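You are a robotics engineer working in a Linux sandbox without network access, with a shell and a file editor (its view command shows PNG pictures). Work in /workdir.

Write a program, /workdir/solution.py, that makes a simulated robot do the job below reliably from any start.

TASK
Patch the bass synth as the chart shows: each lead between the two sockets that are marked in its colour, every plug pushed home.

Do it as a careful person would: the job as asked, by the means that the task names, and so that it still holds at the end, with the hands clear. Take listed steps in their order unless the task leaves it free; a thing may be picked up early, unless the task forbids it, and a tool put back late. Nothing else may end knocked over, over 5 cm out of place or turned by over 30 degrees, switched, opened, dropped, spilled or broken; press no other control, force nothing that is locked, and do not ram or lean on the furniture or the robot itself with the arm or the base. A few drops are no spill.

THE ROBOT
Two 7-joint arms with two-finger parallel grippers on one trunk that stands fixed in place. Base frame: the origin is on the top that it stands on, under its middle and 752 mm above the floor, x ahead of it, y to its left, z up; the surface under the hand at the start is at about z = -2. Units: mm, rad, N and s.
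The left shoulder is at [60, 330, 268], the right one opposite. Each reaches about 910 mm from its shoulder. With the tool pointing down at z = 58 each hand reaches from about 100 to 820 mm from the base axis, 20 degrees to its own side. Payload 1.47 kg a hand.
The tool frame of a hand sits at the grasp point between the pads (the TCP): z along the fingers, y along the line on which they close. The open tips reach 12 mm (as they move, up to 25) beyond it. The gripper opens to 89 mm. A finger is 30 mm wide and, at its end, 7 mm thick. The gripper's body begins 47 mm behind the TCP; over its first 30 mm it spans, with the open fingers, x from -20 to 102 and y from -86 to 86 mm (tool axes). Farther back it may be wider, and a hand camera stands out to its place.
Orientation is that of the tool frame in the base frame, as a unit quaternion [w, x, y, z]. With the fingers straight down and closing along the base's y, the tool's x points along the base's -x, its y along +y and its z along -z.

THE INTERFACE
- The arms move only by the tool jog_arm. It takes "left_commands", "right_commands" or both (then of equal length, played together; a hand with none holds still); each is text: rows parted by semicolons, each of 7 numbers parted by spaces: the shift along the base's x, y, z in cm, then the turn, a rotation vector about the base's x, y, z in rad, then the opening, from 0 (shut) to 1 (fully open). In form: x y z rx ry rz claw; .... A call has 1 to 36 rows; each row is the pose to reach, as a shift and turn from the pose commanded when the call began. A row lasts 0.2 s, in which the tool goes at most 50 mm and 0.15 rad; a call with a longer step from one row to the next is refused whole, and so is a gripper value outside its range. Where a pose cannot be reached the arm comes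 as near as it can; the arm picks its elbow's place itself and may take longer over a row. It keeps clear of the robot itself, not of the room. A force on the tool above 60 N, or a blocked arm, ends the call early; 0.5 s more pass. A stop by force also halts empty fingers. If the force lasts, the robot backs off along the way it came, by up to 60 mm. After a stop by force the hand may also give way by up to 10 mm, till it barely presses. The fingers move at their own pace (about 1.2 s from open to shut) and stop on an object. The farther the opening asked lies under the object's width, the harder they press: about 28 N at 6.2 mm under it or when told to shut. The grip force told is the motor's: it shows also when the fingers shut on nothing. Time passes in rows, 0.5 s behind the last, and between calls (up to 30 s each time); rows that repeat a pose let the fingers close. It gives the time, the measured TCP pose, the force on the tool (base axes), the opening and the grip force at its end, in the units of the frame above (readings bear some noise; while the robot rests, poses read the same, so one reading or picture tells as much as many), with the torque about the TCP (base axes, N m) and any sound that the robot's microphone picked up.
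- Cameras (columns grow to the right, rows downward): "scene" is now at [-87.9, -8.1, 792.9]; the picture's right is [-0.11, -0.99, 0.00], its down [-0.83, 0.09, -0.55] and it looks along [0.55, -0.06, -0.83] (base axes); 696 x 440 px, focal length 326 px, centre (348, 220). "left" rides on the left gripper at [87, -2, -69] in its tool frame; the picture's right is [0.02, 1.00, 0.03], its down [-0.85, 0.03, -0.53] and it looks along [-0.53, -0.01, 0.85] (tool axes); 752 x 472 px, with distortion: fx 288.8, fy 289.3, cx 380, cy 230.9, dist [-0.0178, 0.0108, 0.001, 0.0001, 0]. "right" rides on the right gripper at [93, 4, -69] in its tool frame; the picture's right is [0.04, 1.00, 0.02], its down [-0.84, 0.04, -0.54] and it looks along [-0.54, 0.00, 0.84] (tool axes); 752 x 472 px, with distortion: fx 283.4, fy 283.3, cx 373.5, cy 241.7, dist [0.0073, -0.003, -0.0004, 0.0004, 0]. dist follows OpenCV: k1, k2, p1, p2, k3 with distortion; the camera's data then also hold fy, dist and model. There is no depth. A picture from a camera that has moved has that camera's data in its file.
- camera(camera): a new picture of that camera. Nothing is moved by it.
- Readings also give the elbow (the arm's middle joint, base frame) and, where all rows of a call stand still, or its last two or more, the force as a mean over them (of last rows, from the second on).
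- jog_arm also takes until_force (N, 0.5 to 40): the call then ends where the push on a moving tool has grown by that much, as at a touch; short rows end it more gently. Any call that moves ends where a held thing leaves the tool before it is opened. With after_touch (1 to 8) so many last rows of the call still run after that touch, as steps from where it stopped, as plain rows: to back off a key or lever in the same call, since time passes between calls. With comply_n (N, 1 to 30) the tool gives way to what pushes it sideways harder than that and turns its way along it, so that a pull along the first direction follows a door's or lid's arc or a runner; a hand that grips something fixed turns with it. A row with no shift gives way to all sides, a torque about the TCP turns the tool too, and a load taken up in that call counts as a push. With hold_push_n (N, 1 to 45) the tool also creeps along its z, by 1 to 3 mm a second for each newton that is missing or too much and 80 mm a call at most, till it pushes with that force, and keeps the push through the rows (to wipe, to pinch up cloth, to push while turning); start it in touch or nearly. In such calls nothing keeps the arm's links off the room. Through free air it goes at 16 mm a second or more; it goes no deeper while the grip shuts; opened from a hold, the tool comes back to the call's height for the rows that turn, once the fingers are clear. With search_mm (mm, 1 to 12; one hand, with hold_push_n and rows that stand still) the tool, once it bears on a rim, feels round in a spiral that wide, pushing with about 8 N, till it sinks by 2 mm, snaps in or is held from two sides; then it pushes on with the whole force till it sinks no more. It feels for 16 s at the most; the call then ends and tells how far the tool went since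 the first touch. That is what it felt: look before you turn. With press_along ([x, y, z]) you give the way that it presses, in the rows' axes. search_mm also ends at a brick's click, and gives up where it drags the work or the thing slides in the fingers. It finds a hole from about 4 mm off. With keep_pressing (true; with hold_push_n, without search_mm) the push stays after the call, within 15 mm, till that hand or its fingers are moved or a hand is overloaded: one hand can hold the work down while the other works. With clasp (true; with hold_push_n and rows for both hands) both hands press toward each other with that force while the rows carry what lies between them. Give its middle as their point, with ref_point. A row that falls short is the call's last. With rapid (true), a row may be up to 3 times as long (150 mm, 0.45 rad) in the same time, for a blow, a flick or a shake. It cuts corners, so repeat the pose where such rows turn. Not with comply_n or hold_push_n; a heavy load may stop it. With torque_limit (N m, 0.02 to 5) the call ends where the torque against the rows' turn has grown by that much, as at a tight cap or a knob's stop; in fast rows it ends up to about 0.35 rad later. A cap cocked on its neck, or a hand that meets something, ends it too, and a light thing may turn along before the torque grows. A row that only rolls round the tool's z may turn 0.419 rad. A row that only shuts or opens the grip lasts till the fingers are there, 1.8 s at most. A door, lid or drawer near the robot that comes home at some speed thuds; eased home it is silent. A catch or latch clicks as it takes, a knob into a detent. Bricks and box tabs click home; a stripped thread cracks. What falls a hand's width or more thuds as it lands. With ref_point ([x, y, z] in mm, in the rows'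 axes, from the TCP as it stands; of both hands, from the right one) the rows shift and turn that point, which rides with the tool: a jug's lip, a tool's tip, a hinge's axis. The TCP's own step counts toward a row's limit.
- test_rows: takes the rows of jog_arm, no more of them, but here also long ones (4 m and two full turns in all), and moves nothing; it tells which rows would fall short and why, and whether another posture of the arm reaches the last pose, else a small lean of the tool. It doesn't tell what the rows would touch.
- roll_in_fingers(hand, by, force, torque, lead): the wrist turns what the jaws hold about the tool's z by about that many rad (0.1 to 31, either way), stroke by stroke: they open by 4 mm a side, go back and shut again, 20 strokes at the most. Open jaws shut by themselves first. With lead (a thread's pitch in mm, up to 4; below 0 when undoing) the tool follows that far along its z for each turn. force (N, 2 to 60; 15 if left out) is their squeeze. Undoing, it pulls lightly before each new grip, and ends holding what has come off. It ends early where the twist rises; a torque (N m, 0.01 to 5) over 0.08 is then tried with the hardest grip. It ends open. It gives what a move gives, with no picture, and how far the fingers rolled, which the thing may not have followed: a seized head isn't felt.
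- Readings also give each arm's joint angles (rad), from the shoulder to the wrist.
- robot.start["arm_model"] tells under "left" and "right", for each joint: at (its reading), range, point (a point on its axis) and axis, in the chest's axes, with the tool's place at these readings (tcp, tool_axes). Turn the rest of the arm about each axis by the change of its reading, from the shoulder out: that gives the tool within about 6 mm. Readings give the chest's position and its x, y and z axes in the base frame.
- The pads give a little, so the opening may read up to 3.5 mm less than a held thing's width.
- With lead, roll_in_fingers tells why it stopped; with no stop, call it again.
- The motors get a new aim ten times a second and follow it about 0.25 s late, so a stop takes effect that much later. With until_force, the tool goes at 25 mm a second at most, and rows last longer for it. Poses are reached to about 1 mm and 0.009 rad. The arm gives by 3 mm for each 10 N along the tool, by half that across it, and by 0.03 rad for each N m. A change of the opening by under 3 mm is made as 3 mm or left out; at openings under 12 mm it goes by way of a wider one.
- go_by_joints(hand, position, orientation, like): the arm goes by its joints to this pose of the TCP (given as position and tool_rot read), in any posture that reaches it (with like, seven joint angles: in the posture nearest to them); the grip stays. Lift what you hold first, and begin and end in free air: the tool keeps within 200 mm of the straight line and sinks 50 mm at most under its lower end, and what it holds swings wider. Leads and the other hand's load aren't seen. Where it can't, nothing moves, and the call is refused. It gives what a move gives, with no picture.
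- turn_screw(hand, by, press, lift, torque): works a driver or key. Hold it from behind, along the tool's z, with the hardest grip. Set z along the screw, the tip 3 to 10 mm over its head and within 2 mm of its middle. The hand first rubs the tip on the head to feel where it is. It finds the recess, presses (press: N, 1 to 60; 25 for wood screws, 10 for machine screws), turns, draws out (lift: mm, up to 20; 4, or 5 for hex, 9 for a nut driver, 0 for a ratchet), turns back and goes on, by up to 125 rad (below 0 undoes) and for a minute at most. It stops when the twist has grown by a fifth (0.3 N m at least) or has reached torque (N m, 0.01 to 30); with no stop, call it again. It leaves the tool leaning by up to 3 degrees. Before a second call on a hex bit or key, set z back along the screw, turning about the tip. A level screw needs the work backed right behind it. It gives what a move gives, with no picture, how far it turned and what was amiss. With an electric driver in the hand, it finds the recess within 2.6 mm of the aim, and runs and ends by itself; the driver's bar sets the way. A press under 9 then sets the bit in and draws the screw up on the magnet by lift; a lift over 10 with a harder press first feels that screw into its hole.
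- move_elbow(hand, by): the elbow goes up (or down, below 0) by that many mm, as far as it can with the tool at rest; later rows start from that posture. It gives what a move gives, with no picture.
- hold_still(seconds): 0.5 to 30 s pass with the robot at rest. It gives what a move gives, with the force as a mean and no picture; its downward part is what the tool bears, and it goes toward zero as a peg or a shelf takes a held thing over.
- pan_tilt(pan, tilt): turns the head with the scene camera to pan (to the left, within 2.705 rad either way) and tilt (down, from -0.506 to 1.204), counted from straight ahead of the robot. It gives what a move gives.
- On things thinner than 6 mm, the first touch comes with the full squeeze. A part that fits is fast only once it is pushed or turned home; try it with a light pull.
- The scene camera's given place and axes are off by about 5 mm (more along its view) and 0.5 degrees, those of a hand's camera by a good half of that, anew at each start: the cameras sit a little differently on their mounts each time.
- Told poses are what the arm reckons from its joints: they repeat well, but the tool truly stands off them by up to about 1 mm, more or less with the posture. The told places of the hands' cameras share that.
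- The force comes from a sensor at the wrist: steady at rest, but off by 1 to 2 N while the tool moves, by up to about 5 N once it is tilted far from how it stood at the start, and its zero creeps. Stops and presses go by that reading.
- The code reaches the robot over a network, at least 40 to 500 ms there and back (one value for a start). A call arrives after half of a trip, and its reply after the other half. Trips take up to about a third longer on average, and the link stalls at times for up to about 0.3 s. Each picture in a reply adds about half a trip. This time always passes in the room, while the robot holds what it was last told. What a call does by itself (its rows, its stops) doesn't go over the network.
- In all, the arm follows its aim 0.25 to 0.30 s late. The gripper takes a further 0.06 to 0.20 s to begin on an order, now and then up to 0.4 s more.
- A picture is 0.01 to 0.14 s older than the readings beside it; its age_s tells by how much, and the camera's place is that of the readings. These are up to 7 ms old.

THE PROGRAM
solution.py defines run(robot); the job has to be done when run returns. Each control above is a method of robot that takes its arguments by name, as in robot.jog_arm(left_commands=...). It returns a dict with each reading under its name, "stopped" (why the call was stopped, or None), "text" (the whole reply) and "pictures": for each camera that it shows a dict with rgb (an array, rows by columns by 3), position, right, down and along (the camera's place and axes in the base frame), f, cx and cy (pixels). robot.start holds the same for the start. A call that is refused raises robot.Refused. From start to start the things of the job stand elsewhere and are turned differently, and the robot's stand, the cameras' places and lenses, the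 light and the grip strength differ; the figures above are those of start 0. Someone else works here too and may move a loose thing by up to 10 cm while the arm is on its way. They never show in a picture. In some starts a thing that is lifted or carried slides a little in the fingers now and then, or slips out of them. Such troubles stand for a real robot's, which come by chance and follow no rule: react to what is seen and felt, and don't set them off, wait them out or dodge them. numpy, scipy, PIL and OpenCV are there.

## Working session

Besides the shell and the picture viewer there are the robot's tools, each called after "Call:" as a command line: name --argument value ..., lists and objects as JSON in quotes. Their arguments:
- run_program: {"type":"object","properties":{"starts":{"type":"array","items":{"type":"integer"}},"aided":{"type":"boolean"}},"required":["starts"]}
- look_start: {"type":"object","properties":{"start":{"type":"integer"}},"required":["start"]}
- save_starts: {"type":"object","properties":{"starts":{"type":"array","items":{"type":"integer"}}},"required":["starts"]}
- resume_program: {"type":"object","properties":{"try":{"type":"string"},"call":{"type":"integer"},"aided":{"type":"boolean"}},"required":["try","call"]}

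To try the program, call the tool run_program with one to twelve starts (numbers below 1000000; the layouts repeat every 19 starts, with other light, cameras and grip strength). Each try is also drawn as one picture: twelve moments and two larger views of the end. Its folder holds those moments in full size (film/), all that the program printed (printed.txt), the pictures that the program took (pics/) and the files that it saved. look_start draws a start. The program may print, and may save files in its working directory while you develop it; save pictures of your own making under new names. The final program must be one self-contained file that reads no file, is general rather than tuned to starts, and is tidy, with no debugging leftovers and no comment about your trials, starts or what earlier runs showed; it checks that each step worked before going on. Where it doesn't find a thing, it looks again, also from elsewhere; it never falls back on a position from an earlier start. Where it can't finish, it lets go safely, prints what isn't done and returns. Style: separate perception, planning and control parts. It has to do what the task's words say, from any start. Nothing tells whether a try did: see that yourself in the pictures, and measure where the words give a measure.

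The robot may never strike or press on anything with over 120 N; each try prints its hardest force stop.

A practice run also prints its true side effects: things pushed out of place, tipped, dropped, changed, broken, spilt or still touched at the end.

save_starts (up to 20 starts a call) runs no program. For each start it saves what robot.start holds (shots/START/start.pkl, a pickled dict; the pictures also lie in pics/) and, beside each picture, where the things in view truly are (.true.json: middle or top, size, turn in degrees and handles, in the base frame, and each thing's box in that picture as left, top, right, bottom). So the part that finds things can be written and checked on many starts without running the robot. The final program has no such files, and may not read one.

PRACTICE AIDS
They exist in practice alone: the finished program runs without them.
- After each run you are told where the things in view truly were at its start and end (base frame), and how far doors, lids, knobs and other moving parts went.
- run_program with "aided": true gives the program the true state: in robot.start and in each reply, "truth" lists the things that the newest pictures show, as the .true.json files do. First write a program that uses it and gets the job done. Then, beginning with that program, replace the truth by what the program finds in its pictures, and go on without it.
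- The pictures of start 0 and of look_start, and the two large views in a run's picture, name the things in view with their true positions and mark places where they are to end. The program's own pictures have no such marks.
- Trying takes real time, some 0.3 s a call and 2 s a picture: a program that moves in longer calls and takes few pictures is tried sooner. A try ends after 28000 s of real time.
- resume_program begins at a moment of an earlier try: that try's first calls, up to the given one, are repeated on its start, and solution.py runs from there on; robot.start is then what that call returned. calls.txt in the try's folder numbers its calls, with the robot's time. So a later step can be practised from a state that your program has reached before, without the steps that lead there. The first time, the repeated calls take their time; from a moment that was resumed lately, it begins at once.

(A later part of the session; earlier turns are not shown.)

```bash
cd /workdir && cat src/21_plan.py src/30_arm.py
```

```text
def seat(lean, depth):
    """A plug in the tool's frame, its pin `lean` degrees from x toward z and its axis `depth` within the fingers."""
    cos, sin = np.cos(np.radians(lean)), np.sin(np.radians(lean))
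    axis, inward = np.array([cos, 0, sin]), np.array([sin, 0, -cos]) * np.sign(cos)
    corner = np.array([-FINGER_HALF * np.sign(round(inward[0], 3)), 0, fingertip(0)])
    return Plug(corner + depth * inward + 1.5 * axis, axis)


def hand_on(plug, held, facing, roll=0.0):
    """The tool's pose in which the plug sits as `held`, with the camera's side toward `facing`."""
    across = turn(plug.axis, roll) @ heading(facing - 90)
    across = unit(across - (across @ plug.axis) * plug.axis)
    R = np.c_[plug.axis, across, np.cross(plug.axis, across)] @ np.c_[held.axis, Y, np.cross(held.axis, Y)].T
    return Pose(plug.centre - R @ held.centre, R)


def depth_of(held):
    """How far the fingers reach past the axis of a plug that points out of them."""
    return np.cross(held.centre - [-FINGER_HALF, 0, fingertip(0)], Y) @ held.axis


def can_insert(held):
    """Whether a plug so held can be stood upright in a socket with the hand clear of the panel."""
    return held.axis[0] > 0 and held.axis[2] > 0.79 and 0 < depth_of(held) < 22


def behind(pose):
    """The level direction toward the camera's side of the hand."""
    return heading(azimuth(pose.R[:, 0]))


def way_to(standing):
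    """The poses from which a plug is brought down to where it stands in its socket."""
    return [standing.shifted(160 * Z + 60 * behind(standing)), standing.shifted(85 * Z)]


def catching_spot(synth, socket, sign, misses):
    """Where a plug for that socket is caught: above all cords, and after misses more to the catcher's side."""
    x, y, z = synth.socket(socket)
    return np.array([np.clip(x - 60, 480, 530), sign * np.clip(sign * y, -20 + 45 * misses, 90), z + 245])


def likely_hole(misses):
    """Where to try a pin next, toward the camera and across; each miss has these two and how deep the pin got.

    A picture tells the distance least well, and beside its hole the pin sinks a little into the rim.
    """
    places = level_grid(np.zeros(3), 14, 0.5)[..., :2]
    apart = norm(places[..., None, :] - misses[:, :2])
    misfit = misses[:, 2] - 1.5 * ramp(apart, 3.3, 2)
    misfit -= misfit.sum(-1, keepdims=True) / (len(misses) + 0.5)
    odds = np.prod((0.01 + ramp(apart, 0.7, 2.2)) / (1 + (misfit / 0.5) ** 2), -1)
    odds /= (1 + norm((places - [-2, 0]) / [4.5, 1.6]) ** 2) ** 2.5
    return places.reshape(-1, 2)[ndimage.gaussian_filter(odds, 2).argmax()]


PICK_SEAT, CATCH_SEAT, PUSH_SEAT = seat(60, 6), seat(56, 12), seat(70, 13)


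@dataclass
class Grasp:
    """A way to take a lying plug."""
    plug: Plug
    held: Plug
    roll: float

    @property
    def pose(self):
        return hand_on(self.plug, self.held, azimuth(self.plug.axis) + 180 * (self.held.axis[0] < 0), self.roll)

    @property
    def away(self):
        """The direction in which the hand leaves the plug, square to it."""
        return self.pose.R @ np.cross(Y, self.held.axis) * np.sign(self.held.axis[0])


class PlugPlanner(Planner):
    """The courses by which an arm can do each step with a plug."""

    def grasps(self, plugs, views, tried):
        """From high above down onto one of the lying plugs; poses like those tried before are avoided."""
        world, options = self.world, []
        for plug in plugs:
            flat = plug.axis[2] == 0
            clutter = finger_room(views, plug)[1]
            for lean, roll in itertools.product((60, 56, 30, 0, -30, 150, 180, 210),
                                                (0, 8, -8) if flat else range(-160, 181, 20)):
                grasp = Grasp(plug, seat(lean, BARREL_RADIUS * world.scale - 0.7 if flat else 7), roll)
                pose = grasp.pose
                hover = pose.shifted(45 * grasp.away)
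                if pose.R[2, 2] > -0.3 or min(world.room(pose.shifted(3 * Z)), world.room(hover)) < 4.5:
                    continue
                cost = 4 * (not can_insert(grasp.held)) + 0.3 * (lean == 56) + (14 if flat else 2) * abs(pose.R[2, 1])
                cost += 14 * clutter + 8 * max(0.85 - plug.quality, 0)
                cost += sum(1 + 3 * (norm(rotvec(old.R @ pose.R.T)) < 0.3)
                            for old in tried if norm(old.p - pose.p) < 25)
                options.append(([world.clear_of_cords(hover.shifted(80 * Z)), hover, pose], cost, grasp))
        return self.courses(sorted(options, key=lambda option: option[1])[:30])

    def dangles(self, held, pose, spot):
        """Up from the pose with the plug in hand, and across until the lead's other plug hangs at the spot."""
        options = []
        for facing, tilt, flip in itertools.product(range(-30, 121, 30), (45, 60, 75, 90), (0, 1)):
            R = attitude(-self.sign * facing + 180 * flip, -tilt if flip else tilt)
            pin = R @ held.axis
            bend = np.arccos(np.clip(pin[2], -1, 1)) / (np.pi / 2)
            if bend > 1.2:
                continue
            hang = 75 * bend * heading(azimuth(pin)) + (CORD + BARREL + 2 * SLEEVE - 37 * bend ** 2) * Z
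            end = Pose(spot + self.world.scale * hang - R @ held.centre, R)
            for share in (1, 0.75, 0.5):
                hoisted = end.shifted(share * (pose.p - end.p) * [1, 1, 0])
                options.append(([hoisted, end], 2 * (1 - share) + abs(facing - 60) / 45, None))
        upright = hand_on(Plug(spot, -Z), CATCH_SEAT, self.world.synth.yaw + 180 + 20 * self.sign)
        courses = self.courses(options)
        for later in sorted(self.courses([([upright], 0, None)]), key=lambda course: course.cost)[:1]:
            for course in courses:
                course.cost += max(joint_distance(course.last, later.last) - 2, 0)
        return courses

    def _at_socket(self, held, socket, way_in, margin=2.0, asides=range(-90, 61, 6)):
        """Through the poses `way_in(pose)` to the pose in which the plug stands in the socket."""
        synth, options = self.world.synth, []
        for aside in asides:
            facing = synth.yaw + 180 + self.sign * aside
            pose = hand_on(synth.upright(socket, DETENT), held, facing)
            pushed = hand_on(synth.upright(socket, 0), PUSH_SEAT, facing)
            room = min(self.world.room(pose, socket), self.world.room(pushed, socket))
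            if room > margin:
                options.append((way_in(pose) + [pose], abs(aside) / 25 + 2 * ramp(room, 7, 2), facing))
        return self.courses(options)

    def catches(self, spot, socket):
        """Past two viewpoints to a plug that hangs at the spot, and on with it to the socket."""
        def way_in(pose):
            turned, catch = (hand_on(Plug(spot, -Z), CATCH_SEAT, azimuth(behind(pose)) - self.sign * aside)
                             for aside in (15, 0))
            views = [view.shifted(110 * behind(view) + 70 * Z + self.sign * aside * view.R[:, 1])
                     for view, aside in ((turned, 40), (catch, -30))]
            return views + [catch] + way_to(pose)

        return self._at_socket(CATCH_SEAT, socket, way_in, margin=3.5, asides=range(-30, 31, 6))

    def insertions(self, held, socket):
        return self._at_socket(held, socket, way_to)

    def reaches(self, socket):
        """With empty fingers to the plug that stands in the socket, from its side."""
        return self._at_socket(PUSH_SEAT, socket, lambda pose: [
            self.world.clear_of_cords(pose.shifted(20 * behind(pose)), -pose.R[:, 2])])

    def escorts(self, held, pose, twin_path, facing):
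        """Beside the other hand on its way, so that the cord leads away from that hand with little slack."""
        options = []
        for rank, (ahead, aside) in enumerate(((0.7, 0.4), (0.7, 0.8), (0.45, 0.5), (0.4, 0.9))):
            offset = turn(Z, facing + 180) @ unit([ahead, self.sign * aside, 1]) * 0.87 * CORD * self.world.scale
            for share in (0, 0.4, 1):
                R = pose.toward(Pose(pose.p, attitude(-40 * self.sign, 65)), share).R
                poses = [Pose(place + offset - R @ held.centre, R) for place in twin_path]
                options.append((poses, share + 0.5 * rank, None))
        return self.courses(options)

    def hold_downs(self, socket):
        """Down with shut fingers onto the panel, beside the hand that pulls a plug out of the socket."""
        world, options = self.world, []
        u = SOCKET_VU[SOCKETS.index(socket), 1]
        for apart, facing, tilt in itertools.product((105, 125, 145, 180), (30, 60, 90, 120), (-10, -20, -30)):
            R = attitude(world.synth.yaw + self.sign * facing, tilt)
            place = world.synth.point([-66, u + self.sign * apart], 3)
            pose = Pose(place - fingertip(0) * R[:, 2], R)
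            if world.synth.outside(place) < -10 and world.room(pose.shifted(5 * Z)) > 3:
                options.append(([world.clear_of_cords(pose, -R[:, 2]), pose], apart / 50 + tilt / 20, None))
        return self.courses(options)

    def resting_places(self):
        """Ways for a plug to lie on the table, clear of the other leads, from which this arm can take it up well."""
        world, options = self.world, []
        taken = cKDTree(np.vstack([world.synth.origin, *world.loose.values()]))
        for v, u, yaw in itertools.product((-190, -130, -70), (240, 300, 360, 420), range(0, 360, 45)):
            centre = world.synth.point([v, self.sign * u], BARREL_RADIUS - CASE_HEIGHT)
            poses = [Grasp(Plug(centre, heading(yaw + off)), PICK_SEAT, 0).pose for off in (-20, 20, 0)]
            if min(world.distance(pose.to_base(HAND_OUTLINE)).min() for pose in poses) > 25:
                free = taken.query(centre + np.outer([-30, 0, 35], heading(yaw)))[0].min()
                options.append((poses, 4 * ramp(free, 40, 5), Plug(centre, heading(yaw))))
        return self.courses(options)

    def set_downs(self, held, pose):
        """Down with the plug in hand to a resting place, pin first, so that the cord trails behind it."""
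        now, options = held.to_base(pose), []
        for place in self.resting_places():
            plug = place.detail
            cost = place.cost + norm((plug.centre - now.centre)[:2]) / 250 + 0.5 * norm(plug.axis - now.axis)
            way = np.clip(now.centre[2] - plug.centre[2], 110, 300) * (Z - 0.5 * plug.axis)
            for rise in (3, 20, 45):
                end = Grasp(plug, held, 0).pose.shifted(rise * Z)
                if self.world.room(end) > 6:
                    options.append(([self.world.clear_of_cords(end.shifted(way)), end], cost + rise / 15, None))
                    break
        return self.courses(sorted(options, key=lambda option: option[1])[:40])


# ------------------------------------------------------------------- control

class Arm:
    """Moves one arm and takes its pictures.

    `aim` is the pose last commanded, `held` the plug in the fingers, in the tool's frame;
    `force` and `moment` are what has come to act on the tool since the last tare.
    """

    TUG = 4.0

    def __init__(self, robot, side, world):
        self.robot, self.side, self.sign = robot, side, SIDES[side]
        chest = Pose(np.array(robot.start["chest position"]), np.array(robot.start["chest axes"]).T)
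        self.kinematics = Kinematics(robot.start["arm_model"][side], chest)
        self.planner = PlugPlanner(side, self.kinematics, world)
        self.calibration, self.idle = Calibration(), np.zeros(6)
        self._note(robot.start)
        self.aim, self.opening, self.held, self.parked = self.pose, FULL_OPENING, None, False

    @property
    def other(self):
        return self.planner.other_arm

    def _note(self, reply):
        w, x, y, z = reply[f"{self.side}_tool_rot"]
        self.pose = Pose(np.array(reply[f"{self.side}_position"]), Rotation.from_quat([x, y, z, w]).as_matrix())
        self.q = np.array(reply[f"{self.side}_joint angles"])
        self.load = np.r_[reply[f"{self.side}_force"], reply[f"{self.side}_moment"]]
        self.force, self.moment = np.split(self.load - self.idle, 2)
        self.width = reply[f"{self.side}_gripper_width"]

    def tare(self):
        self.idle, self.force, self.moment = self.load, np.zeros(3), np.zeros(3)

    def _call(self, control, **arguments):
        """Use one of the robot's controls; true if it ran to its end."""
        reply = control(**arguments)
        self.text = reply["text"]
        for arm in (self, self.other):
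            arm._note(reply)
        for arm in (self, self.other):
            if arm.held and arm.width < 9:
                arm.held, self.aim, self.other.aim = None, self.pose, self.other.pose
                raise Setback("a plug slipped out of the fingers")
        return not (reply["stopped"] or "out of reach" in self.text)

    def _rows(self, poses):
        rows = [[*(pose.p - self.aim.p) / 10, *rotvec(pose.R @ self.aim.R.T), self.opening / FULL_OPENING]
                for pose in poses]
        return "; ".join(" ".join(f"{value:.5f}" for value in row) for row in rows)

    def distance(self, points):
        """How far the points are from this arm and its hand, less a margin."""
        links = norm(points[..., None, :] - self.kinematics.links(self.q[None])[0]) - Kinematics.LINK_RADII
        return np.minimum(links.min(-1), cKDTree(self.pose.to_base(HAND_OUTLINE)).query(points)[0]) - 15

    def wait(self, seconds):
        self._call(self.robot.hold_still, seconds=seconds)

    def look(self):
        picture = self.robot.camera(camera=self.side)["pictures"][self.side]
        view = View(picture, self.side, self.pose, self.width)
        view.calibrate(self.calibration)
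        if self.planner.world.chart:
            view.overlook(self.planner.world.chart.drawing)
        return view

    def jog(self, *poses, opening=None, step=30.0, rest=0, escorted=False, **how):
        """Go straight through the poses and stay for `rest` rows; true if nothing cut the move short.

        If escorted, and the other hand holds the same lead, that one shifts along.
        """
        if opening is not None:
            self.opening = opening
        path, self.parked = [], False
        for start, end in zip((self.aim,) + poses, poses or (self.aim,)):
            count = int(max(norm(end.p - start.p) / step, norm(rotvec(end.R @ start.R.T)) / 0.11)) + 1
            path += [start.toward(end, (k + 1) / count) for k in range(count)]
        path += path[-1:] * rest
        for first in range(0, len(path), 36):
            parts = {self: path[first:first + 36]}
            if escorted and self.held and self.other.held:
                parts[self.other] = [self.other.aim.shifted(pose.p - self.aim.p) for pose in parts[self]]
            commands = {f"{arm.side}_commands": arm._rows(part) for arm, part in parts.items()}
            done = self._call(self.robot.jog_arm, **commands, **how)
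            for arm, part in parts.items():
                arm.aim = part[-1] if done else arm.pose
            if not done:
                return False
        return True

    def move(self, *poses, **how):
        """Like jog, from free air: what the arm stands off its aim is made up for."""
        self.aim = self.pose
        return self.jog(*poses, **how)

    def ease(self, *poses, **how):
        """Like move, but slowly, and stopping at a touch or at the tug of a cord."""
        return self.move(*poses, until_force=self.TUG, **how)

    def press(self, height, force, stride):
        """Go straight down or up to that height with up to that force, giving way sideways; true if it is reached."""
        way = np.sign(height - self.pose.p[2])
        for _ in range(25):
            before, step = self.pose.p[2], min(stride, 0.5 * (force + way * self.force[2]))
            freely = self.jog(self.aim.shifted(0.3 * self.force * [1, 1, 0] + way * step * Z), rest=1)
            if way * (self.pose.p[2] - height) > 0:
                return True
            if not freely or abs(self.pose.p[2] - before) < 0.15 and -way * self.force[2] > 0.75 * force:
                break
        return False

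    def grip(self, opening):
        if opening != self.opening:
            self.jog(opening=opening)

    def rise(self, direction=Z):
        """Draw the hand out of the cords; one that has caught on it is slipped off sideways."""
        for attempt in range(10):
            clear = self.planner.world.clear_of_cords(self.pose, direction)
            if norm(clear.p - self.pose.p) < 15 or self.ease(clear, escorted=True):
                return
            slack = self.pose.shifted(-8 * direction)
            self.ease(slack, escorted=True)
            self.ease(slack.shifted(-40 * turn(Z, 110 * attempt) @ behind(slack)), escorted=True)
        raise Setback(f"the {self.side} hand is caught in the cords")

    def swing(self, q, pose=None):
        """Go by the joints to a posture, and exactly to the pose if one is given; false if the robot can't."""
        if pose is None:
            p, R, _, _ = self.kinematics.forward(q[None])
            pose = Pose(p[0], R[0])
        x, y, z, w = Rotation.from_matrix(pose.R).as_quat().tolist()
        try:
            done = self._call(self.robot.go_by_joints, hand=self.side, position=pose.p.tolist(),
                              orientation=[w, x, y, z], like=q.tolist())
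        except self.robot.Refused:
            return False
        self.aim, self.parked = self.pose, False
        return done

    def glide(self, q, pose=None, escorted=False):
        """Like swing, but gently enough for a lead in the fingers."""
        p, R, _, _ = self.kinematics.forward(np.linspace(self.q, q, 2 + int(joint_distance(self.q, q) / 0.3))[1:])
        poses, start = list(map(Pose, p, R)), self.pose
        if self.ease(*poses[:-1], pose or poses[-1], escorted=escorted):
            return True
        if "out of reach" in self.text:
            return False
        self.ease(self.pose.shifted(30 * unit(start.p - self.pose.p)), escorted=escorted)
        raise Setback("the lead has caught on something")

    def ranked(self, courses, tied):
        """The best courses first; a hand tied by a cord must not wind it up by a long way round."""
        return sorted(courses, key=lambda c: c.cost + (0.8 if tied else 0.3) * joint_distance(c.first, self.q))

    def travel(self, courses, tether=None, **how):
        """Go to the beginning of the best of the courses that can be reached, and return that one."""
        if not self.held:
            self.rise()
        go = self.glide if self.held else self.swing
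        courses = self.ranked(courses, tether or self.held and self.other.held)
        for strict, course in itertools.product((True, False), courses[:8]):
            stops = self.planner.route(self.q, course.first, tether, strict)
            if stops is not None and all(go(q, **how) for q in stops) and go(course.first, course.poses[0], **how):
                return course
        raise Setback(f"the {self.side} arm found no way")

    def park(self):
        """Draw the arm back to its own side, as far out as there is room."""
        if not self.parked:
            places = (480, 400, 320) if self.planner.world.chart else (280,)
            self.travel(self.planner.courses([
                ([Pose(np.array([320.0, out * self.sign, 340.0]), attitude(facing, 0))], -out / 300, None)
                for out in places for facing in range(0, 360, 60)]))
            self.parked = True


def both_arms(robot, world):
    left, right = (Arm(robot, side, world) for side in SIDES)
    left.planner.other_arm, right.planner.other_arm = right, left
    return [left, right]
```

```bash
cd /workdir && cat src/40_survey.py src/50_hand.py
```

```text
class Survey:
    """Finds the synth, reads the chart and calibrates the hand cameras."""

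    # Distance, facing (for the left hand; mirrored for the right) and tilt of the views of the panel.
    PANEL_VIEWS = [(200, -130, 35), (190, 165, -10), (310, 95, -12), (210, 80, 30), (310, 20, 30)]

    def __init__(self, robot, arms, world):
        self.robot, self.arms, self.world = robot, arms, world

    def run(self):
        world = self.world
        world.synth = self.spot_synth()
        near, far = sorted(self.arms, key=lambda arm: -arm.sign * world.synth.origin[1])
        if far.pose.p[1] * far.sign < 300:
            far.park()
        chart_views = self.view_chart(near)
        far.parked = False
        far.park()
        panel_views = self.view_panel(near)
        near.park()
        panel_views += self.view_panel(far)
        rough = next(filter(None, (find_synth(view, world.synth.origin[2]) for view in panel_views)), world.synth)
        world.synth, calibrations = fit_survey(panel_views, rough)
        world.table = world.synth.origin[2] - CASE_HEIGHT * world.scale
        for arm in self.arms:
            arm.calibration = calibrations[arm.side]
        for view in chart_views:
            view.calibrate(near.calibration)
        world.chart = read_chart(chart_views) or world.chart
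        return panel_views

    def spot_synth(self):
        z = self.world.table + CASE_HEIGHT
        pictures = self.robot.start["pictures"]
        views = [View(pictures[arm.side], arm.side, arm.pose) for arm in self.arms] + [View(pictures["scene"])]
        for view in views:
            if synth := find_synth(view, z):
                return synth
        for pan in (0.0, 0.35, -0.35):
            self.robot.pan_tilt(pan=pan, tilt=0.9)
            for arm in self.arms:
                arm.move(arm.pose.shifted([0, 60 * arm.sign, 25]))
            scene = View(self.robot.camera(camera="scene")["pictures"]["scene"])
            for view in [scene] + [arm.look() for arm in self.arms]:
                if synth := find_synth(view, z):
                    return synth
        raise Setback("the synth was not found")

    def view_chart(self, arm):
        """Look behind the synth until two pictures agree on the chart."""
        behind = self.world.synth.point([-270, 0], 25)
        views = []
        for sideways, facing, distance in ((0, 175, 300), (0, 155, 320), (-1, 170, 360), (1, 170, 360), (-1, 150, 400)):
            target = behind * [1, 0.5, 1] + 90 * sideways * arm.sign * Y
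            facings = -arm.sign * (facing - np.array([0, 8, 16]))
            try:
                arm.travel(arm.planner.viewpoints(target, [distance], facings, [58, 50]))
            except Setback:
                continue
            views.append(arm.look())
            self.world.chart = read_chart(views)
            if self.world.chart:
                return views
        raise Setback("the chart could not be read")

    def view_panel(self, arm):
        views = []
        for distance, facing, tilt in self.PANEL_VIEWS:
            facings = arm.sign * (facing + np.array([0, -15, 15, -30, 30]))
            try:
                arm.travel(arm.planner.viewpoints(self.world.synth.origin, [distance, distance + 30], facings,
                                                  [tilt, tilt + 12, tilt - 12]))
            except Setback:
                continue
            views.append(arm.look())
        return views


class Handling:
    """The single steps with the plugs of one lead.  Each checks its own result and raises Setback if it failed."""

    LOOSE_GRIP = 8.0
    TAPS = 12

    def __init__(self, world, panel, colour):
        self.world, self.panel, self.colour = world, panel, colour
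        self.barrel = 2 * BARREL_RADIUS * world.scale
        self.tried, self.misses = [], {}

    def finder(self, *views):
        return PlugFinder(views, self.colour, self.world)

    def follow_synth(self, *views):
        """Find the synth anew in the pictures; true if it shows."""
        synth, match = self.panel.locate(views, self.world.synth)
        if match > 0.6:
            self.world.synth = synth
        return match > 0.6

    def check_synth(self, arm, view):
        """Make sure that the synth still stands where the hand is heading; if it doesn't show, step back and look."""
        before = self.world.synth.point(SOCKET_VU)
        if self.follow_synth(view):
            if norm(self.world.synth.point(SOCKET_VU) - before).max() < 15:
                return
        else:
            for _ in range(2):
                pose = arm.pose
                arm.ease(Pose(pose.p + 25 * (behind(pose) + Z), turn(pose.R[:, 1], 18) @ pose.R), escorted=True)
                if self.follow_synth(arm.look()):
                    break
        raise Setback("the synth has moved")

    def close_on(self, arm, held):
        """Shut the fingers and note how the plug sits in them."""
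        self.pinch(arm)
        arm.held = Plug(held.centre * [1, 0, 1], unit(held.axis * [1, 0, 1]))
        self.misses[arm] = 0

    def pinch(self, arm):
        arm.grip(0)
        if abs(arm.width - self.barrel) > 2.2:
            self.let_go(arm)
            raise Setback("the fingers did not close on the plug alone")

    def let_go(self, arm):
        arm.held = None
        arm.grip(max(arm.width, self.barrel) + self.LOOSE_GRIP)

    def check_seat(self, arm, view):
        """See whether the plug has slid in the fingers."""
        seen = PlugFinder([view], self.colour, self.world, gripped=True).ranged(arm.held.to_base(arm.pose))
        if seen.quality > 0.7:
            arm.held = seen.to_local(arm.pose)

    def pick_up(self, arm, courses):
        arm.grip(56)
        course = arm.travel(courses)
        grasp = course.detail
        self.tried.append(grasp.pose)
        if not arm.ease(course.poses[1]):
            raise Setback("something is in the way above the plug")
        view = arm.look()
        plug = self.finder(view).again(grasp.plug)
        if plug.quality < 0.62 or norm(plug.centre - grasp.plug.centre) > 10:
            raise Setback("the plug is not where it was seen")
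        grasp = replace(grasp, plug=plug)
        arm.grip(finger_room([view], plug)[0])
        if arm.move(grasp.pose.shifted(15 * grasp.away), step=8):
            if not arm.move(grasp.pose.shifted(-5 * grasp.away), step=1.2, until_force=3):
                arm.move(arm.pose.shifted(0.8 * grasp.away))
        self.close_on(arm, plug.to_local(arm.pose))
        self.tried.pop()
        arm.ease(arm.pose.shifted(15 * grasp.away), course.poses[0])

    def set_down(self, arm):
        """Lay the lead on the table so that the plug in hand can be taken up anew."""
        arm.other.park()
        above, down = arm.travel(arm.planner.set_downs(arm.held, arm.pose)).poses
        if not arm.ease(down) and arm.pose.p[2] > down.p[2] + 40:
            arm.ease(above)
            raise Setback("the lead could not be laid down")
        self.let_go(arm)
        self.world.loose[self.colour] = down.p[None]
        arm.ease(arm.pose.shifted(60 * Z))

    def dangle(self, arm, spot):
        """Lift the lead by the plug in hand until its other plug hangs at the spot."""
        course = arm.travel(arm.planner.dangles(arm.held, arm.pose, spot))
        self.world.loose.pop(self.colour, None)
        if not arm.ease(course.poses[1]):
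            raise Setback("the lead could not be carried over the synth")

    def hand_over(self, holder, socket):
        """The holder lets the lead's free plug hang, and the other hand takes it out of the air."""
        catcher = holder.other
        spot = catching_spot(self.world.synth, socket, catcher.sign, self.misses[holder])
        self.misses[holder] += 1
        catcher.park()
        self.dangle(holder, spot)
        self.world.hanging = spot
        try:
            catcher.grip(FULL_OPENING)
            course = catcher.travel(catcher.planner.catches(spot, socket))
            for _ in range(3):
                if self.catch(catcher, self.watch(catcher, course.poses[:2], spot), course.detail):
                    self.check_seat(holder, holder.look())
                    return
                catcher.move(catcher.pose.shifted(50 * behind(catcher.pose)), course.poses[0], opening=FULL_OPENING)
            raise Setback("the hanging plug could not be caught")
        finally:
            if not catcher.held:
                catcher.park()
            self.world.hanging = None

    def watch(self, arm, viewpoints, spot):
        """The hanging plug, once it is seen to be at rest."""
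        view, last = arm.look(), Plug(spot, -Z)
        for k in range(1, 14):
            arm.move(viewpoints[k % 2])
            earlier, view = view, arm.look()
            plug = self.finder(earlier, view).hanging(spot)
            if min(plug.quality, last.quality) > 0.7 and norm(plug.centre - last.centre) < 2 + k / 4:
                return plug
            last = plug
        raise Setback("no plug hangs under the hand")

    def catch(self, arm, plug, facing):
        """Close the fingers on a hanging plug; true if it then sits well in them."""
        arm.move(hand_on(plug, CATCH_SEAT, facing).shifted(45 * heading(facing)), opening=50)
        for _ in range(3):
            arm.move(hand_on(plug, CATCH_SEAT, facing), step=8, rest=3)
            plug = self.finder(arm.look()).ranged(plug)
            if plug.quality < 0.7:
                return False
            if norm(plug.to_local(arm.pose).centre - CATCH_SEAT.centre) < 5.5:
                break
        with suppress(Setback):
            self.close_on(arm, plug.to_local(arm.pose))
            self.check_seat(arm, arm.look())
            if norm(arm.held.centre - CATCH_SEAT.centre) < 9:
                return True
        self.let_go(arm)
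        return False

    def hand_back(self, catcher):
        """With a plug in each hand: let the lower one hang from the other hand again."""
        holder, height = catcher.other, self.world.synth.origin[2] + 270 - catcher.pose.p[2]
        catcher.ease(catcher.pose.shifted(max(height, 0) * Z), escorted=True)
        above = catcher.pose.p + 0.92 * CORD * self.world.scale * Z - 70 * behind(catcher.pose)
        holder.ease(Pose(above, holder.pose.R))
        self.let_go(catcher)
        catcher.ease(catcher.pose.shifted(90 * behind(catcher.pose) + 40 * Z), opening=FULL_OPENING)

    def insert(self, arm, socket, tether):
        """Feel the plug in hand into the socket, as far as it goes lightly, and let it stand there."""
        world, other = self.world, arm.other
        self.misses[arm] += 1
        courses = arm.ranked(arm.planner.insertions(arm.held, socket), tied=True)
        if other.held and courses:
            path = np.array([pose.p for pose in [arm.pose] + courses[0].poses])
            other.travel(other.planner.escorts(other.held, other.pose, path, courses[0].detail), (arm.pose.p, CORD))
        facing = arm.travel(courses, tether, escorted=True).detail
        view = arm.look()
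        self.check_seat(arm, view)
        self.check_synth(arm, view)
        standing = hand_on(world.synth.upright(socket, DETENT), arm.held, facing)
        touching = standing.shifted((PIN * world.scale - DETENT) * Z)
        if not arm.ease(way_to(standing)[1], touching.shifted(8 * Z), escorted=True):
            raise Setback("something is in the way above the socket")
        self.feel_for_hole(arm, touching)
        self.sink(arm, world.synth.socket(socket), standing.p[2] + 1)
        world.filled.add(socket)
        self.misses[other] = 0
        arm.jog(arm.pose)
        self.let_go(arm)
        return facing

    def feel_for_hole(self, arm, touching):
        """Tap the pin on the panel until it sinks."""
        axes, misses, hover = np.array([behind(touching), touching.R[:, 1], -Z]), np.zeros((0, 3)), -4
        for _ in range(self.TAPS):
            arm.move(touching.shifted(np.r_[likely_hole(misses), hover] @ axes), step=4, rest=2)
            arm.tare()
            if arm.press(touching.p[2] - 5, 3.5, 2):
                return
            misses = np.vstack([misses, axes @ (arm.pose.p - touching.p)])
            hover = min(misses[:, 2].min(), 0) - 3
            arm.jog(arm.pose.shifted((misses[-1, 2] - hover) * Z), step=4)
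        raise Setback("the plug did not find its hole")

    @staticmethod
    def sink(arm, mouth, height):
        """Press a pin that has found its hole down to that height; where it jams, swing it the way it is urged."""
        for _ in range(6):
            if arm.press(height, 15, 4) or arm.pose.p[2] < height + 3:
                return
            across, urge = arm.pose.R[:, 1], arm.moment + np.cross(arm.pose.p - mouth, arm.force) / 1000
            swing = turn(across, 2.5 * np.sign(urge @ across))
            arm.jog(Pose(arm.aim.p + (swing - np.eye(3)) @ (arm.pose.p - mouth), swing @ arm.aim.R))

    def abandon(self, arm, socket, tether):
        """Bring a plug that won't go in down to the panel and leave it there."""
        down = arm.travel(arm.planner.insertions(CATCH_SEAT, socket), tether).poses
        arm.ease(down[1], down[2].shifted(25 * Z + 15 * behind(down[2])))
        self.let_go(arm)
        self.back_out(arm)

    def gap_under(self, view, socket):
        """How far the plug in the socket stands above home, or None if it doesn't show."""
        plug = self.finder(view).shifted(self.world.synth.upright(socket, 9), [Z, view.camera.R[:, 0]], [13, 3])
        return plug.centre[2] - self.world.synth.upright(socket, 0).centre[2] if plug.quality > 0.55 else None

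    def reach_round(self, arm, socket):
        """Bring the open fingers round a standing plug from its side, under its arching cord."""
        arm.rise()
        arm.grip(FULL_OPENING)
        facing = arm.travel(arm.planner.reaches(socket)).detail
        self.check_synth(arm, arm.look())
        arm.grip(self.barrel + self.LOOSE_GRIP + 2)
        around = hand_on(self.world.synth.upright(socket, DETENT), PUSH_SEAT, facing)
        if not (arm.ease(around.shifted(20 * behind(around))) and arm.move(around, step=3, until_force=6)):
            raise Setback("something is in the way of the plug")
        return facing

    def take_hold(self, arm, socket, facing):
        """With the open fingers round a standing plug: grip it squarely; gives the gap under it."""
        synth = self.world.synth
        arm.move(hand_on(synth.upright(socket, DETENT), PUSH_SEAT, facing), step=4)
        seen = self.gap_under(arm.look(), socket)
        gap = DETENT * (socket not in self.world.home) if seen is None else seen
        if abs(gap - DETENT) > 2.5:
            arm.move(hand_on(synth.upright(socket, gap), PUSH_SEAT, facing), step=4)
        arm.tare()
        arm.grip(0)
        if seen is None and arm.width < 9:
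            self.world.filled.discard(socket)
            self.world.home.discard(socket)
        self.pinch(arm)
        return gap

    def push_home(self, arm, socket, facing):
        """With the open fingers round a standing plug: push it straight down until it is seen to sit on the panel."""
        for force in (32, 52):
            gap = self.take_hold(arm, socket, facing)
            top = arm.pose.p[2]
            try:
                arm.press(top - gap - 3, force, 3.5)
            finally:
                arm.jog(arm.pose, step=8, rest=1)
                self.let_go(arm)
            seen = self.gap_under(arm.look(), socket)
            if (gap - top + arm.pose.p[2] if seen is None else seen) < 2:
                self.world.home.add(socket)
                return
        raise Setback("the plug is not home yet")

    def pull_out(self, arm, socket):
        """Take a plug out of its socket again, while the other hand holds the synth down."""
        helper = arm.other
        helper.park()
        gap = self.take_hold(arm, socket, self.reach_round(arm, socket))
        try:
            helper.grip(0)
            down = helper.travel(helper.planner.hold_downs(socket)).poses[1]
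            if not helper.ease(down.shifted(10 * Z)):
                raise Setback("something is in the way above the panel")
            helper.tare()
            helper.press(down.p[2] - 20, 30, 3)
            free = arm.press(arm.pose.p[2] + DETENT + 10 - gap, 45, 3.5)
        except Setback:
            free = False
        helper.jog(helper.pose.shifted(10 * Z), step=6)
        if free:
            self.close_on(arm, PUSH_SEAT)
            self.world.filled.discard(socket)
            self.world.home.discard(socket)
        else:
            arm.jog(arm.pose, step=8)
            self.let_go(arm)
        helper.rise(-helper.pose.R[:, 2])
        helper.park()
        if not (free and arm.ease(arm.pose.shifted(160 * Z))):
            raise Setback("the plug could not be pulled out")

    def back_out(self, arm):
        """Draw the open fingers off a plug and up out of the cords."""
        arm.ease(arm.pose.shifted(20 * behind(arm.pose) + 8 * Z))
        arm.rise(-arm.pose.R[:, 2])
```

```bash
cd /workdir && cat src/60_job.py src/13_plugs.py
```

```text
class Lead:
    """Gets one lead into its sockets, choosing each step by where its two plugs are."""

    SETBACKS = 12
    # Where a lead is looked for, in panel coordinates.
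    PLACES = [(v, side * u) for v, u in ((-70, 290), (-170, 420), (-50, 60), (20, 400), (-260, 280))
              for side in (1, -1)]

    def __init__(self, arms, world, panel, colour):
        self.arms, self.world, self.colour = arms, world, colour
        self.sockets, self.last_seen = world.chart.patch[colour], world.synth.origin
        self.steps = Handling(world, panel, colour)

    @property
    def done(self):
        return self.world.home.issuperset(self.sockets)

    def patch(self):
        setbacks = 0
        for _ in range(5 * self.SETBACKS):
            if self.done or setbacks == self.SETBACKS:
                break
            try:
                self.next_step()
            except Setback as setback:
                print(f"{self.colour} lead: {setback}")
                setbacks += 1
                self.withdraw()
        self.empty_hands()

    def holders(self):
        """The arms that hold a plug, the lower one first."""
        return sorted((arm for arm in self.arms if arm.held), key=lambda arm: arm.pose.p[2])

    def empty_sockets(self):
        return [socket for socket in self.sockets if socket not in self.world.filled]

    def next_step(self):
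        world, steps, holders, empty = self.world, self.steps, self.holders(), self.empty_sockets()
        filled = sorted(world.filled.intersection(self.sockets), key=lambda socket: socket in world.home)
        tries = 3 if len(holders) == 1 else 2
        if not empty:
            arm = self.arm_for(filled[0])
            arm.other.park()
            steps.push_home(arm, filled[0], steps.reach_round(arm, filled[0]))
            steps.back_out(arm)
        elif holders and (steps.misses[holders[0]] >= tries or not all(can_insert(arm.held) for arm in holders)):
            self.free_hand(holders[0])
        elif len(holders) == len(empty):
            self.plug_in(holders[0], self.first_of(empty, holders[0]))
        elif holders:
            steps.hand_over(holders[0], self.first_of(empty, holders[0].other))
        elif filled:
            steps.pull_out(self.arm_for(filled[0]), filled[0])
        else:
            steps.pick_up(*self.find_loose_plug())

    @staticmethod
    def first_of(sockets, arm):
        """The front socket is filled first; else the one on the arm's side."""
        return max(sockets, key=lambda socket: (socket[0], arm.sign * socket[1]))

    def arm_for(self, socket):
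        """The arm on whose side of the panel the socket is."""
        return max(self.arms, key=lambda arm: arm.sign * (socket[1] - 3 + self.world.synth.origin[1] / 1000))

    def plug_in(self, arm, socket):
        if not arm.other.held:
            arm.other.park()
        self.steps.push_home(arm, socket, self.steps.insert(arm, socket, self.tether()))
        self.steps.back_out(arm)

    def tether(self):
        """The point to which the cord ties the free plug once the other is in, and how far it reaches from there."""
        for socket in self.world.filled.intersection(self.sockets):
            return self.world.synth.upright(socket, 40).centre, 0.78 * CORD * self.world.scale
        return None

    def free_hand(self, arm):
        """Give up the hold on a plug without dropping the lead."""
        if arm.other.held:
            self.steps.hand_back(arm)
        elif self.tether():
            self.steps.abandon(arm, self.empty_sockets()[0], self.tether())
        else:
            self.steps.set_down(arm)

    def empty_hands(self):
        for arm in self.holders():
            with suppress(Setback):
                self.free_hand(arm)
            if arm.held:
                arm.held = None
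                arm.ease(arm.pose.shifted((self.world.floor(arm.pose.p) + 30 - arm.pose.p[2]) * Z))
                self.steps.let_go(arm)

    def find_loose_plug(self):
        """Look over one place after another until a plug shows that can be taken; gives the arm and its courses."""
        if len(self.world.loose.get(self.colour, [])):
            self.last_seen = np.median(self.world.loose[self.colour], 0)
        places = self.world.synth.point(self.PLACES, -CASE_HEIGHT)
        for place in sorted(places, key=lambda place: norm(place - self.last_seen)):
            arm = max(self.arms, key=lambda arm: arm.sign * place[1])
            arm.other.park()
            arm.rise()
            arm.grip(FULL_OPENING)
            views = []
            for shift in np.outer([1, -1], [30, 45 * arm.sign, 0]):
                with suppress(Setback):
                    facings = arm.sign * np.array([0, -25, 25, 60, -60])
                    arm.travel(arm.planner.viewpoints(place + shift, [340, 380, 440], facings, [20, 10]))
                    views.append(arm.look())
            if views:
                self.steps.follow_synth(*views)
                plugs = self.steps.finder(*views).lying()[:2]
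                plugs = [plug for plug in plugs if plug.quality > max(0.6, plugs[0].quality - 0.2)]
                if courses := arm.planner.grasps(plugs, views, self.steps.tried):
                    self.last_seen = place
                    return arm, courses
        raise Setback("no plug shows that a hand can take")

    def withdraw(self):
        """After a setback, bring the hands up out of the things."""
        for arm in sorted(self.arms, key=lambda arm: arm.pose.p[2]):
            with suppress(Setback):
                arm.rise()


def patching_order(patch):
    """The colours so that plugs stand in the way of few sockets still to be filled; front sockets come first."""
    order = []

    def rank(colour):
        waiting = {socket for other in patch if other != colour and other not in order for socket in patch[other]}
        hindered = sum((1, col) in waiting for row, col in patch[colour] if row == 0)
        return hindered, -sum(row for row, _ in patch[colour]), min(patch[colour])

    while len(order) < len(patch):
        order.append(min((colour for colour in patch if colour not in order), key=rank))
    return order


def inspect(arms, world, leads):
    """Look at the patch from several sides; a plug that isn't seen to be home no longer counts as such."""
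    views = []
    for arm, facing in itertools.product(arms, (-170, 110, 60)):
        with suppress(Setback):
            arm.other.park()
            arm.rise()
            arm.grip(FULL_OPENING)
            facings = arm.sign * (facing + np.array([0, -15, 15]))
            arm.travel(arm.planner.viewpoints(world.synth.origin + 20 * Z, [300, 330, 360], facings, [-20, -10]))
            views.append(arm.look())
    if len(views) > 2 and leads[0].steps.follow_synth(*views):
        for lead in leads:
            for socket in lead.sockets:
                gaps = [lead.steps.gap_under(view, socket) for view in views]
                if all(gap is None or gap > 8 for gap in gaps):
                    world.home.discard(socket)


def patch_synth(robot, arms, world):
    """Do the job; gives the colours of the leads that are not done."""
    views = Survey(robot, arms, world).run()
    panel = PanelPrint(views, world.synth)
    for colour in world.chart.patch:
        world.loose[colour] = np.concatenate([lead_points(view, colour, world.synth) for view in views])
    leads = [Lead(arms, world, panel, colour) for colour in patching_order(world.chart.patch)]
    for _ in range(3):
        if not all(lead.done for lead in leads):
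            for lead in leads:
                lead.patch()
            inspect(arms, world, leads)
    return [lead.colour for lead in leads if not lead.done]


def run(robot):
    world = World(table=0.0)
    arms = both_arms(robot, world)
    try:
        missing = patch_synth(robot, arms, world)
        print(f"Not patched: {', '.join(missing)}." if missing else "All leads are patched.")
    except Setback as setback:
        print(f"Nothing is patched: {setback}.")
    for arm in arms:
        with suppress(Setback):
            arm.park()


# Points of a plug's coloured outline from the middle of its barrel: along, across, the edge's taper there, and the
# weights for a free plug and for a gripped one, whose sides are mirrored in the pads.
PLUG_SIDES = np.array([(t, s * r, *rest) for s in (1, -1) for t, r, *rest in (
    (11, 7, 0, 1, 0), (6, 7, 0, 1, 0), (0, 7, 0, 1, 0), (-5, 7, 0, 1, 0), (-10, 7, 0, 1, 0), (-14.3, 6.15, 1, 1, 0),
    (-15.1, 5.35, 2, 1, 2), (-18.5, 4.15, 0, 0.8, 0.5), (-21, 3.8, 0, 0.8, 0.5), (-24, 3.35, 0, 0.8, 0.5),
    (-25.9, 2.7, 9, 0, 2))])
PLUG_END = np.array([(14, s * r, *rest) for s in (1, -1) for r, *rest in ((5.5, 1.3, 0), (4, 1.3, 1), (1.5, 1.3, 2))])


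def outline_match(view, layer, centres, axes, scale, reach, gripped):
    """From 0 to 1: how well the layer has edges along the outlines of plugs so placed."""
    centres, axes = centres[:, None], axes[:, None]
    sight = unit(centres + scale * BARREL / 2 * axes - view.camera.p)
    slant = (sight * axes).sum(-1, keepdims=True)
    across, ahead = unit(np.cross(axes, sight)), unit(axes - slant * sight)
    t, r, taper, *side_weights = PLUG_SIDES.T[..., None]
    sides, side_normals = t * axes + r * across, unit(np.sign(r) * across - taper * ahead)
    t, r, *end_weights = PLUG_END.T[..., None]
    bulge = -np.sign(slant) * unit(sight - slant * axes) * np.sqrt(BARREL_RADIUS ** 2 - r ** 2)
    points = centres + scale * np.concatenate([sides, t * axes + r * across + bulge], 1)
    reach = reach * np.maximum(1, 1.15 * view.depth(centres) / view.focal[0])[..., None]
    normals = reach * np.concatenate([side_normals, np.sign(t) * ahead], 1)
    contrast = view.sample(layer, points - normals) - view.sample(layer, points + normals)
    end_on = ramp(abs(slant).ravel(), 0.85, 1)
    return np.average(contrast, 1, np.r_[side_weights[gripped], end_weights[gripped]].ravel()) * (1 - 0.4 * end_on)


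def slanting(yaw, rise):
    return heading(yaw) * np.cos(np.radians(rise)) + Z * np.sin(np.radians(rise))


def square_to(axis):
    """Two directions square to the axis and to each other."""
    return np.linalg.svd(axis[None])[2][1:]


class PlugFinder:
    """Finds plugs of one colour by fitting their outline to one or more pictures.

    A placing is a plug's centre and axis in one row.
    """

    def __init__(self, views, colour, world, gripped=False):
        self.views, self.colour, self.world, self.gripped = views, colour, world, gripped
        self.radius = BARREL_RADIUS * world.scale
        self.layers = [cv2.GaussianBlur(view.cover(colour), (0, 0), 0.8) for view in views]

    def lying(self):
        """The plugs that lie about, the clearest first."""
        plugs = []
        for view in self.views:
            for pixel in self._thick_spots(view):
                if all(norm(view.pixel(plug.centre) - pixel) > 16 * view.focal[0] / view.depth(plug.centre)
                       for plug in plugs):
                    plug = self._settle(self._along_ray(view, pixel))
                    if plug.quality > 0.6 and self.world.distance(plug.centre) > 3:
                        plugs.append(plug)
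        for plug in plugs:
            plug.quality -= 0.15 * (self._seen(plug.centre[None]).sum() < 2)
        plugs.sort(key=lambda plug: -plug.quality)
        return [plug for k, plug in enumerate(plugs) if all(norm(plug.centre - p.centre) > 11 for p in plugs[:k])]

    def again(self, plug):
        """A lying plug seen from nearer by."""
        axes = [turn(Z, yaw) @ plug.axis for yaw in range(-24, 25, 8)]
        plug = self._best(level_grid(plug.centre, 8, 2).reshape(-1, 3), axes)
        return self._polish(plug, [X, Y], [0.06 * np.cross(Z, plug.axis)])

    def hanging(self, around):
        """A plug that hangs on its cord near that point."""
        points = (level_grid(around, 100, 2.5)[..., None, :] + np.arange(-70, 71, 2.5)[:, None] * Z).reshape(-1, 3)
        for view in self.views:
            size = view.sample(self._thickness(view), points) * view.depth(points) / view.focal[0] / self.radius
            points = points[(0.6 < size) & (size < 1.6)]
        axes = [-Z] + [slanting(yaw, -76) for yaw in range(0, 360, 60)]
        plug = self._best(np.vstack([around, points[::1 + len(points) // 3000]]), axes)
        return self._polish(plug, np.eye(3), 0.08 * square_to(plug.axis))

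    def shifted(self, plug, directions, spans):
        """A plug that can only have shifted along the directions, by up to the spans."""
        shifts = np.array(list(itertools.product(*[np.arange(-span, span + 0.1) for span in spans])))
        return self._polish(self._best(plug.centre + shifts @ directions, [plug.axis]), 0.4 * np.array(directions))

    def ranged(self, plug):
        """A plug close before the camera; its size in the picture tells how far away it is."""
        sight = unit(plug.centre - self.views[0].camera.p)
        across = unit(np.cross(plug.axis, sight))
        plug = self.shifted(plug, [plug.axis, across], [12, 3])
        fits = [self._polish(Plug(plug.centre + farther * sight, plug.axis), [0.5 * plug.axis, 0.3 * across, sight])
                for farther in range(-12, 13, 4)]
        return max(fits, key=lambda fit: self._sharp_score(np.r_[fit.centre, fit.axis][None]))

    def _seen(self, points):
        return np.array([(view.sample(view.open, points) > 0.5) & ~self.world.synth.hides(points, view.camera.p)
                         for view in self.views])

    def _score(self, placings, reach):
        centres, axes = placings[:, :3], unit(placings[:, 3:])
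        seen = self._seen(centres)
        matches = [outline_match(view, layer, centres, axes, self.world.scale, reach, self.gripped)
                   for view, layer in zip(self.views, self.layers)]
        afloat = centres[:, 2] > self.world.floor(centres) + self.radius + 5
        return (matches * seen).sum(0) / np.maximum(seen.sum(0), 1 + afloat * (len(self.views) > 1))

    def _sharp_score(self, placings):
        return self._score(placings, 1.9) + self._score(placings, 0.7)

    def _best(self, centres, axes):
        placings = np.array([[*centre, *axis] for centre in centres for axis in axes])
        return Plug(*np.split(placings[self._score(placings, 2.6).argmax()], 2))

    def _polish(self, plug, shifts, swings=np.zeros((0, 3))):
        """The best fit that steps of the centre and of the axis along the given vectors lead to."""
        start, steps = np.r_[plug.centre, plug.axis], block_diag(shifts, swings)
        counts, _ = climb(lambda x: self._sharp_score(start + x @ steps), np.zeros(len(steps)), np.ones(len(steps)), 5)
        best = start + counts @ steps
        return Plug(best[:3], unit(best[3:]), self._score(best[None], 1.9)[0])

    def _settle(self, plug):
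        """The best fit near this plug; it is taken to lie flat unless another placing fits clearly better."""
        if self._seen(plug.centre[None]).sum() > 1:
            plug = self._polish(plug, np.diag([1.5, 1.5, 2.5]), 0.14 * square_to(plug.axis))
        flat = Plug(np.r_[plug.centre[:2], self.world.floor(plug.centre) + self.radius], heading(azimuth(plug.axis)))
        flat = self._polish(flat, [2 * X, 2 * Y], [0.1 * np.cross(Z, flat.axis)])
        return flat if flat.quality > plug.quality - 0.04 or plug.centre[2] < flat.centre[2] + 3 else plug

    def _thickness(self, view):
        mask = (view.cover(self.colour) * view.open > 0.5).astype(np.uint8)
        return cv2.GaussianBlur(cv2.distanceTransform(mask, cv2.DIST_L2, cv2.DIST_MASK_PRECISE), (0, 0), 1)

    def _thick_spots(self, view):
        """Pixels where the colour is too wide for a cord."""
        thickness, spots = self._thickness(view), []
        for row, col in peaks(thickness[20:-20, 20:-20], 2.5, 10) + 20:
            point = view.at_height([col, row], self.world.table + self.radius)
            size = thickness[row, col] * view.depth(point) / view.focal[0] / self.radius
            if 0.62 < size < 2 and self.world.synth.outside(point) < 560 and point[0] > 120:
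                spots.append((-view.chroma[row, col], col, row))
        return [np.array(spot[1:]) for spot in sorted(spots)[:14]]

    def _along_ray(self, view, pixel):
        """The best of many placings along the ray through a pixel."""
        levels = self.world.table + self.radius + np.arange(0, 140, CASE_HEIGHT * self.world.scale / 16)
        centres = np.array([view.at_height(pixel, z) for z in levels])
        filled = np.array([other.sample(layer, centres) > 0.5 for other, layer in zip(self.views, self.layers)])
        likely = (filled | ~self._seen(centres)).all(0) & (self.world.distance(centres) > 0)
        likely[0] = True
        axes = [slanting(yaw, rise) for yaw in range(0, 360, 15) for rise in (0, 30, -30, -65)]
        placings = np.array([[*(centre + shift * axis), *axis]
                             for centre in centres[likely] for axis in axes for shift in (-7, -3.5, 0, 3.5, 7)])
        return Plug(*np.split(placings[self._score(placings, 2.6).argmax()], 2))


def finger_room(views, plug):
    """The opening with which the fingers come down on the least cord beside a lying plug, and how much that is."""
    across = heading(azimuth(plug.axis) + 90)
    choices = []
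    for opening, drawback in ((28, 0), (22, 0.02), (36, 0.03), (44, 0.06)):
        sides = np.outer([1, -1], opening / 2 + np.arange(-1, 10)).reshape(-1, 1, 1)
        points = plug.centre - 3 * Z + sides * across + np.arange(-16, 15, 2)[:, None] * plug.axis
        choices.append((drawback + np.min([view.sample(view.leads(), points) for view in views], 0).mean(), opening))
    return min(choices)[::-1]
```

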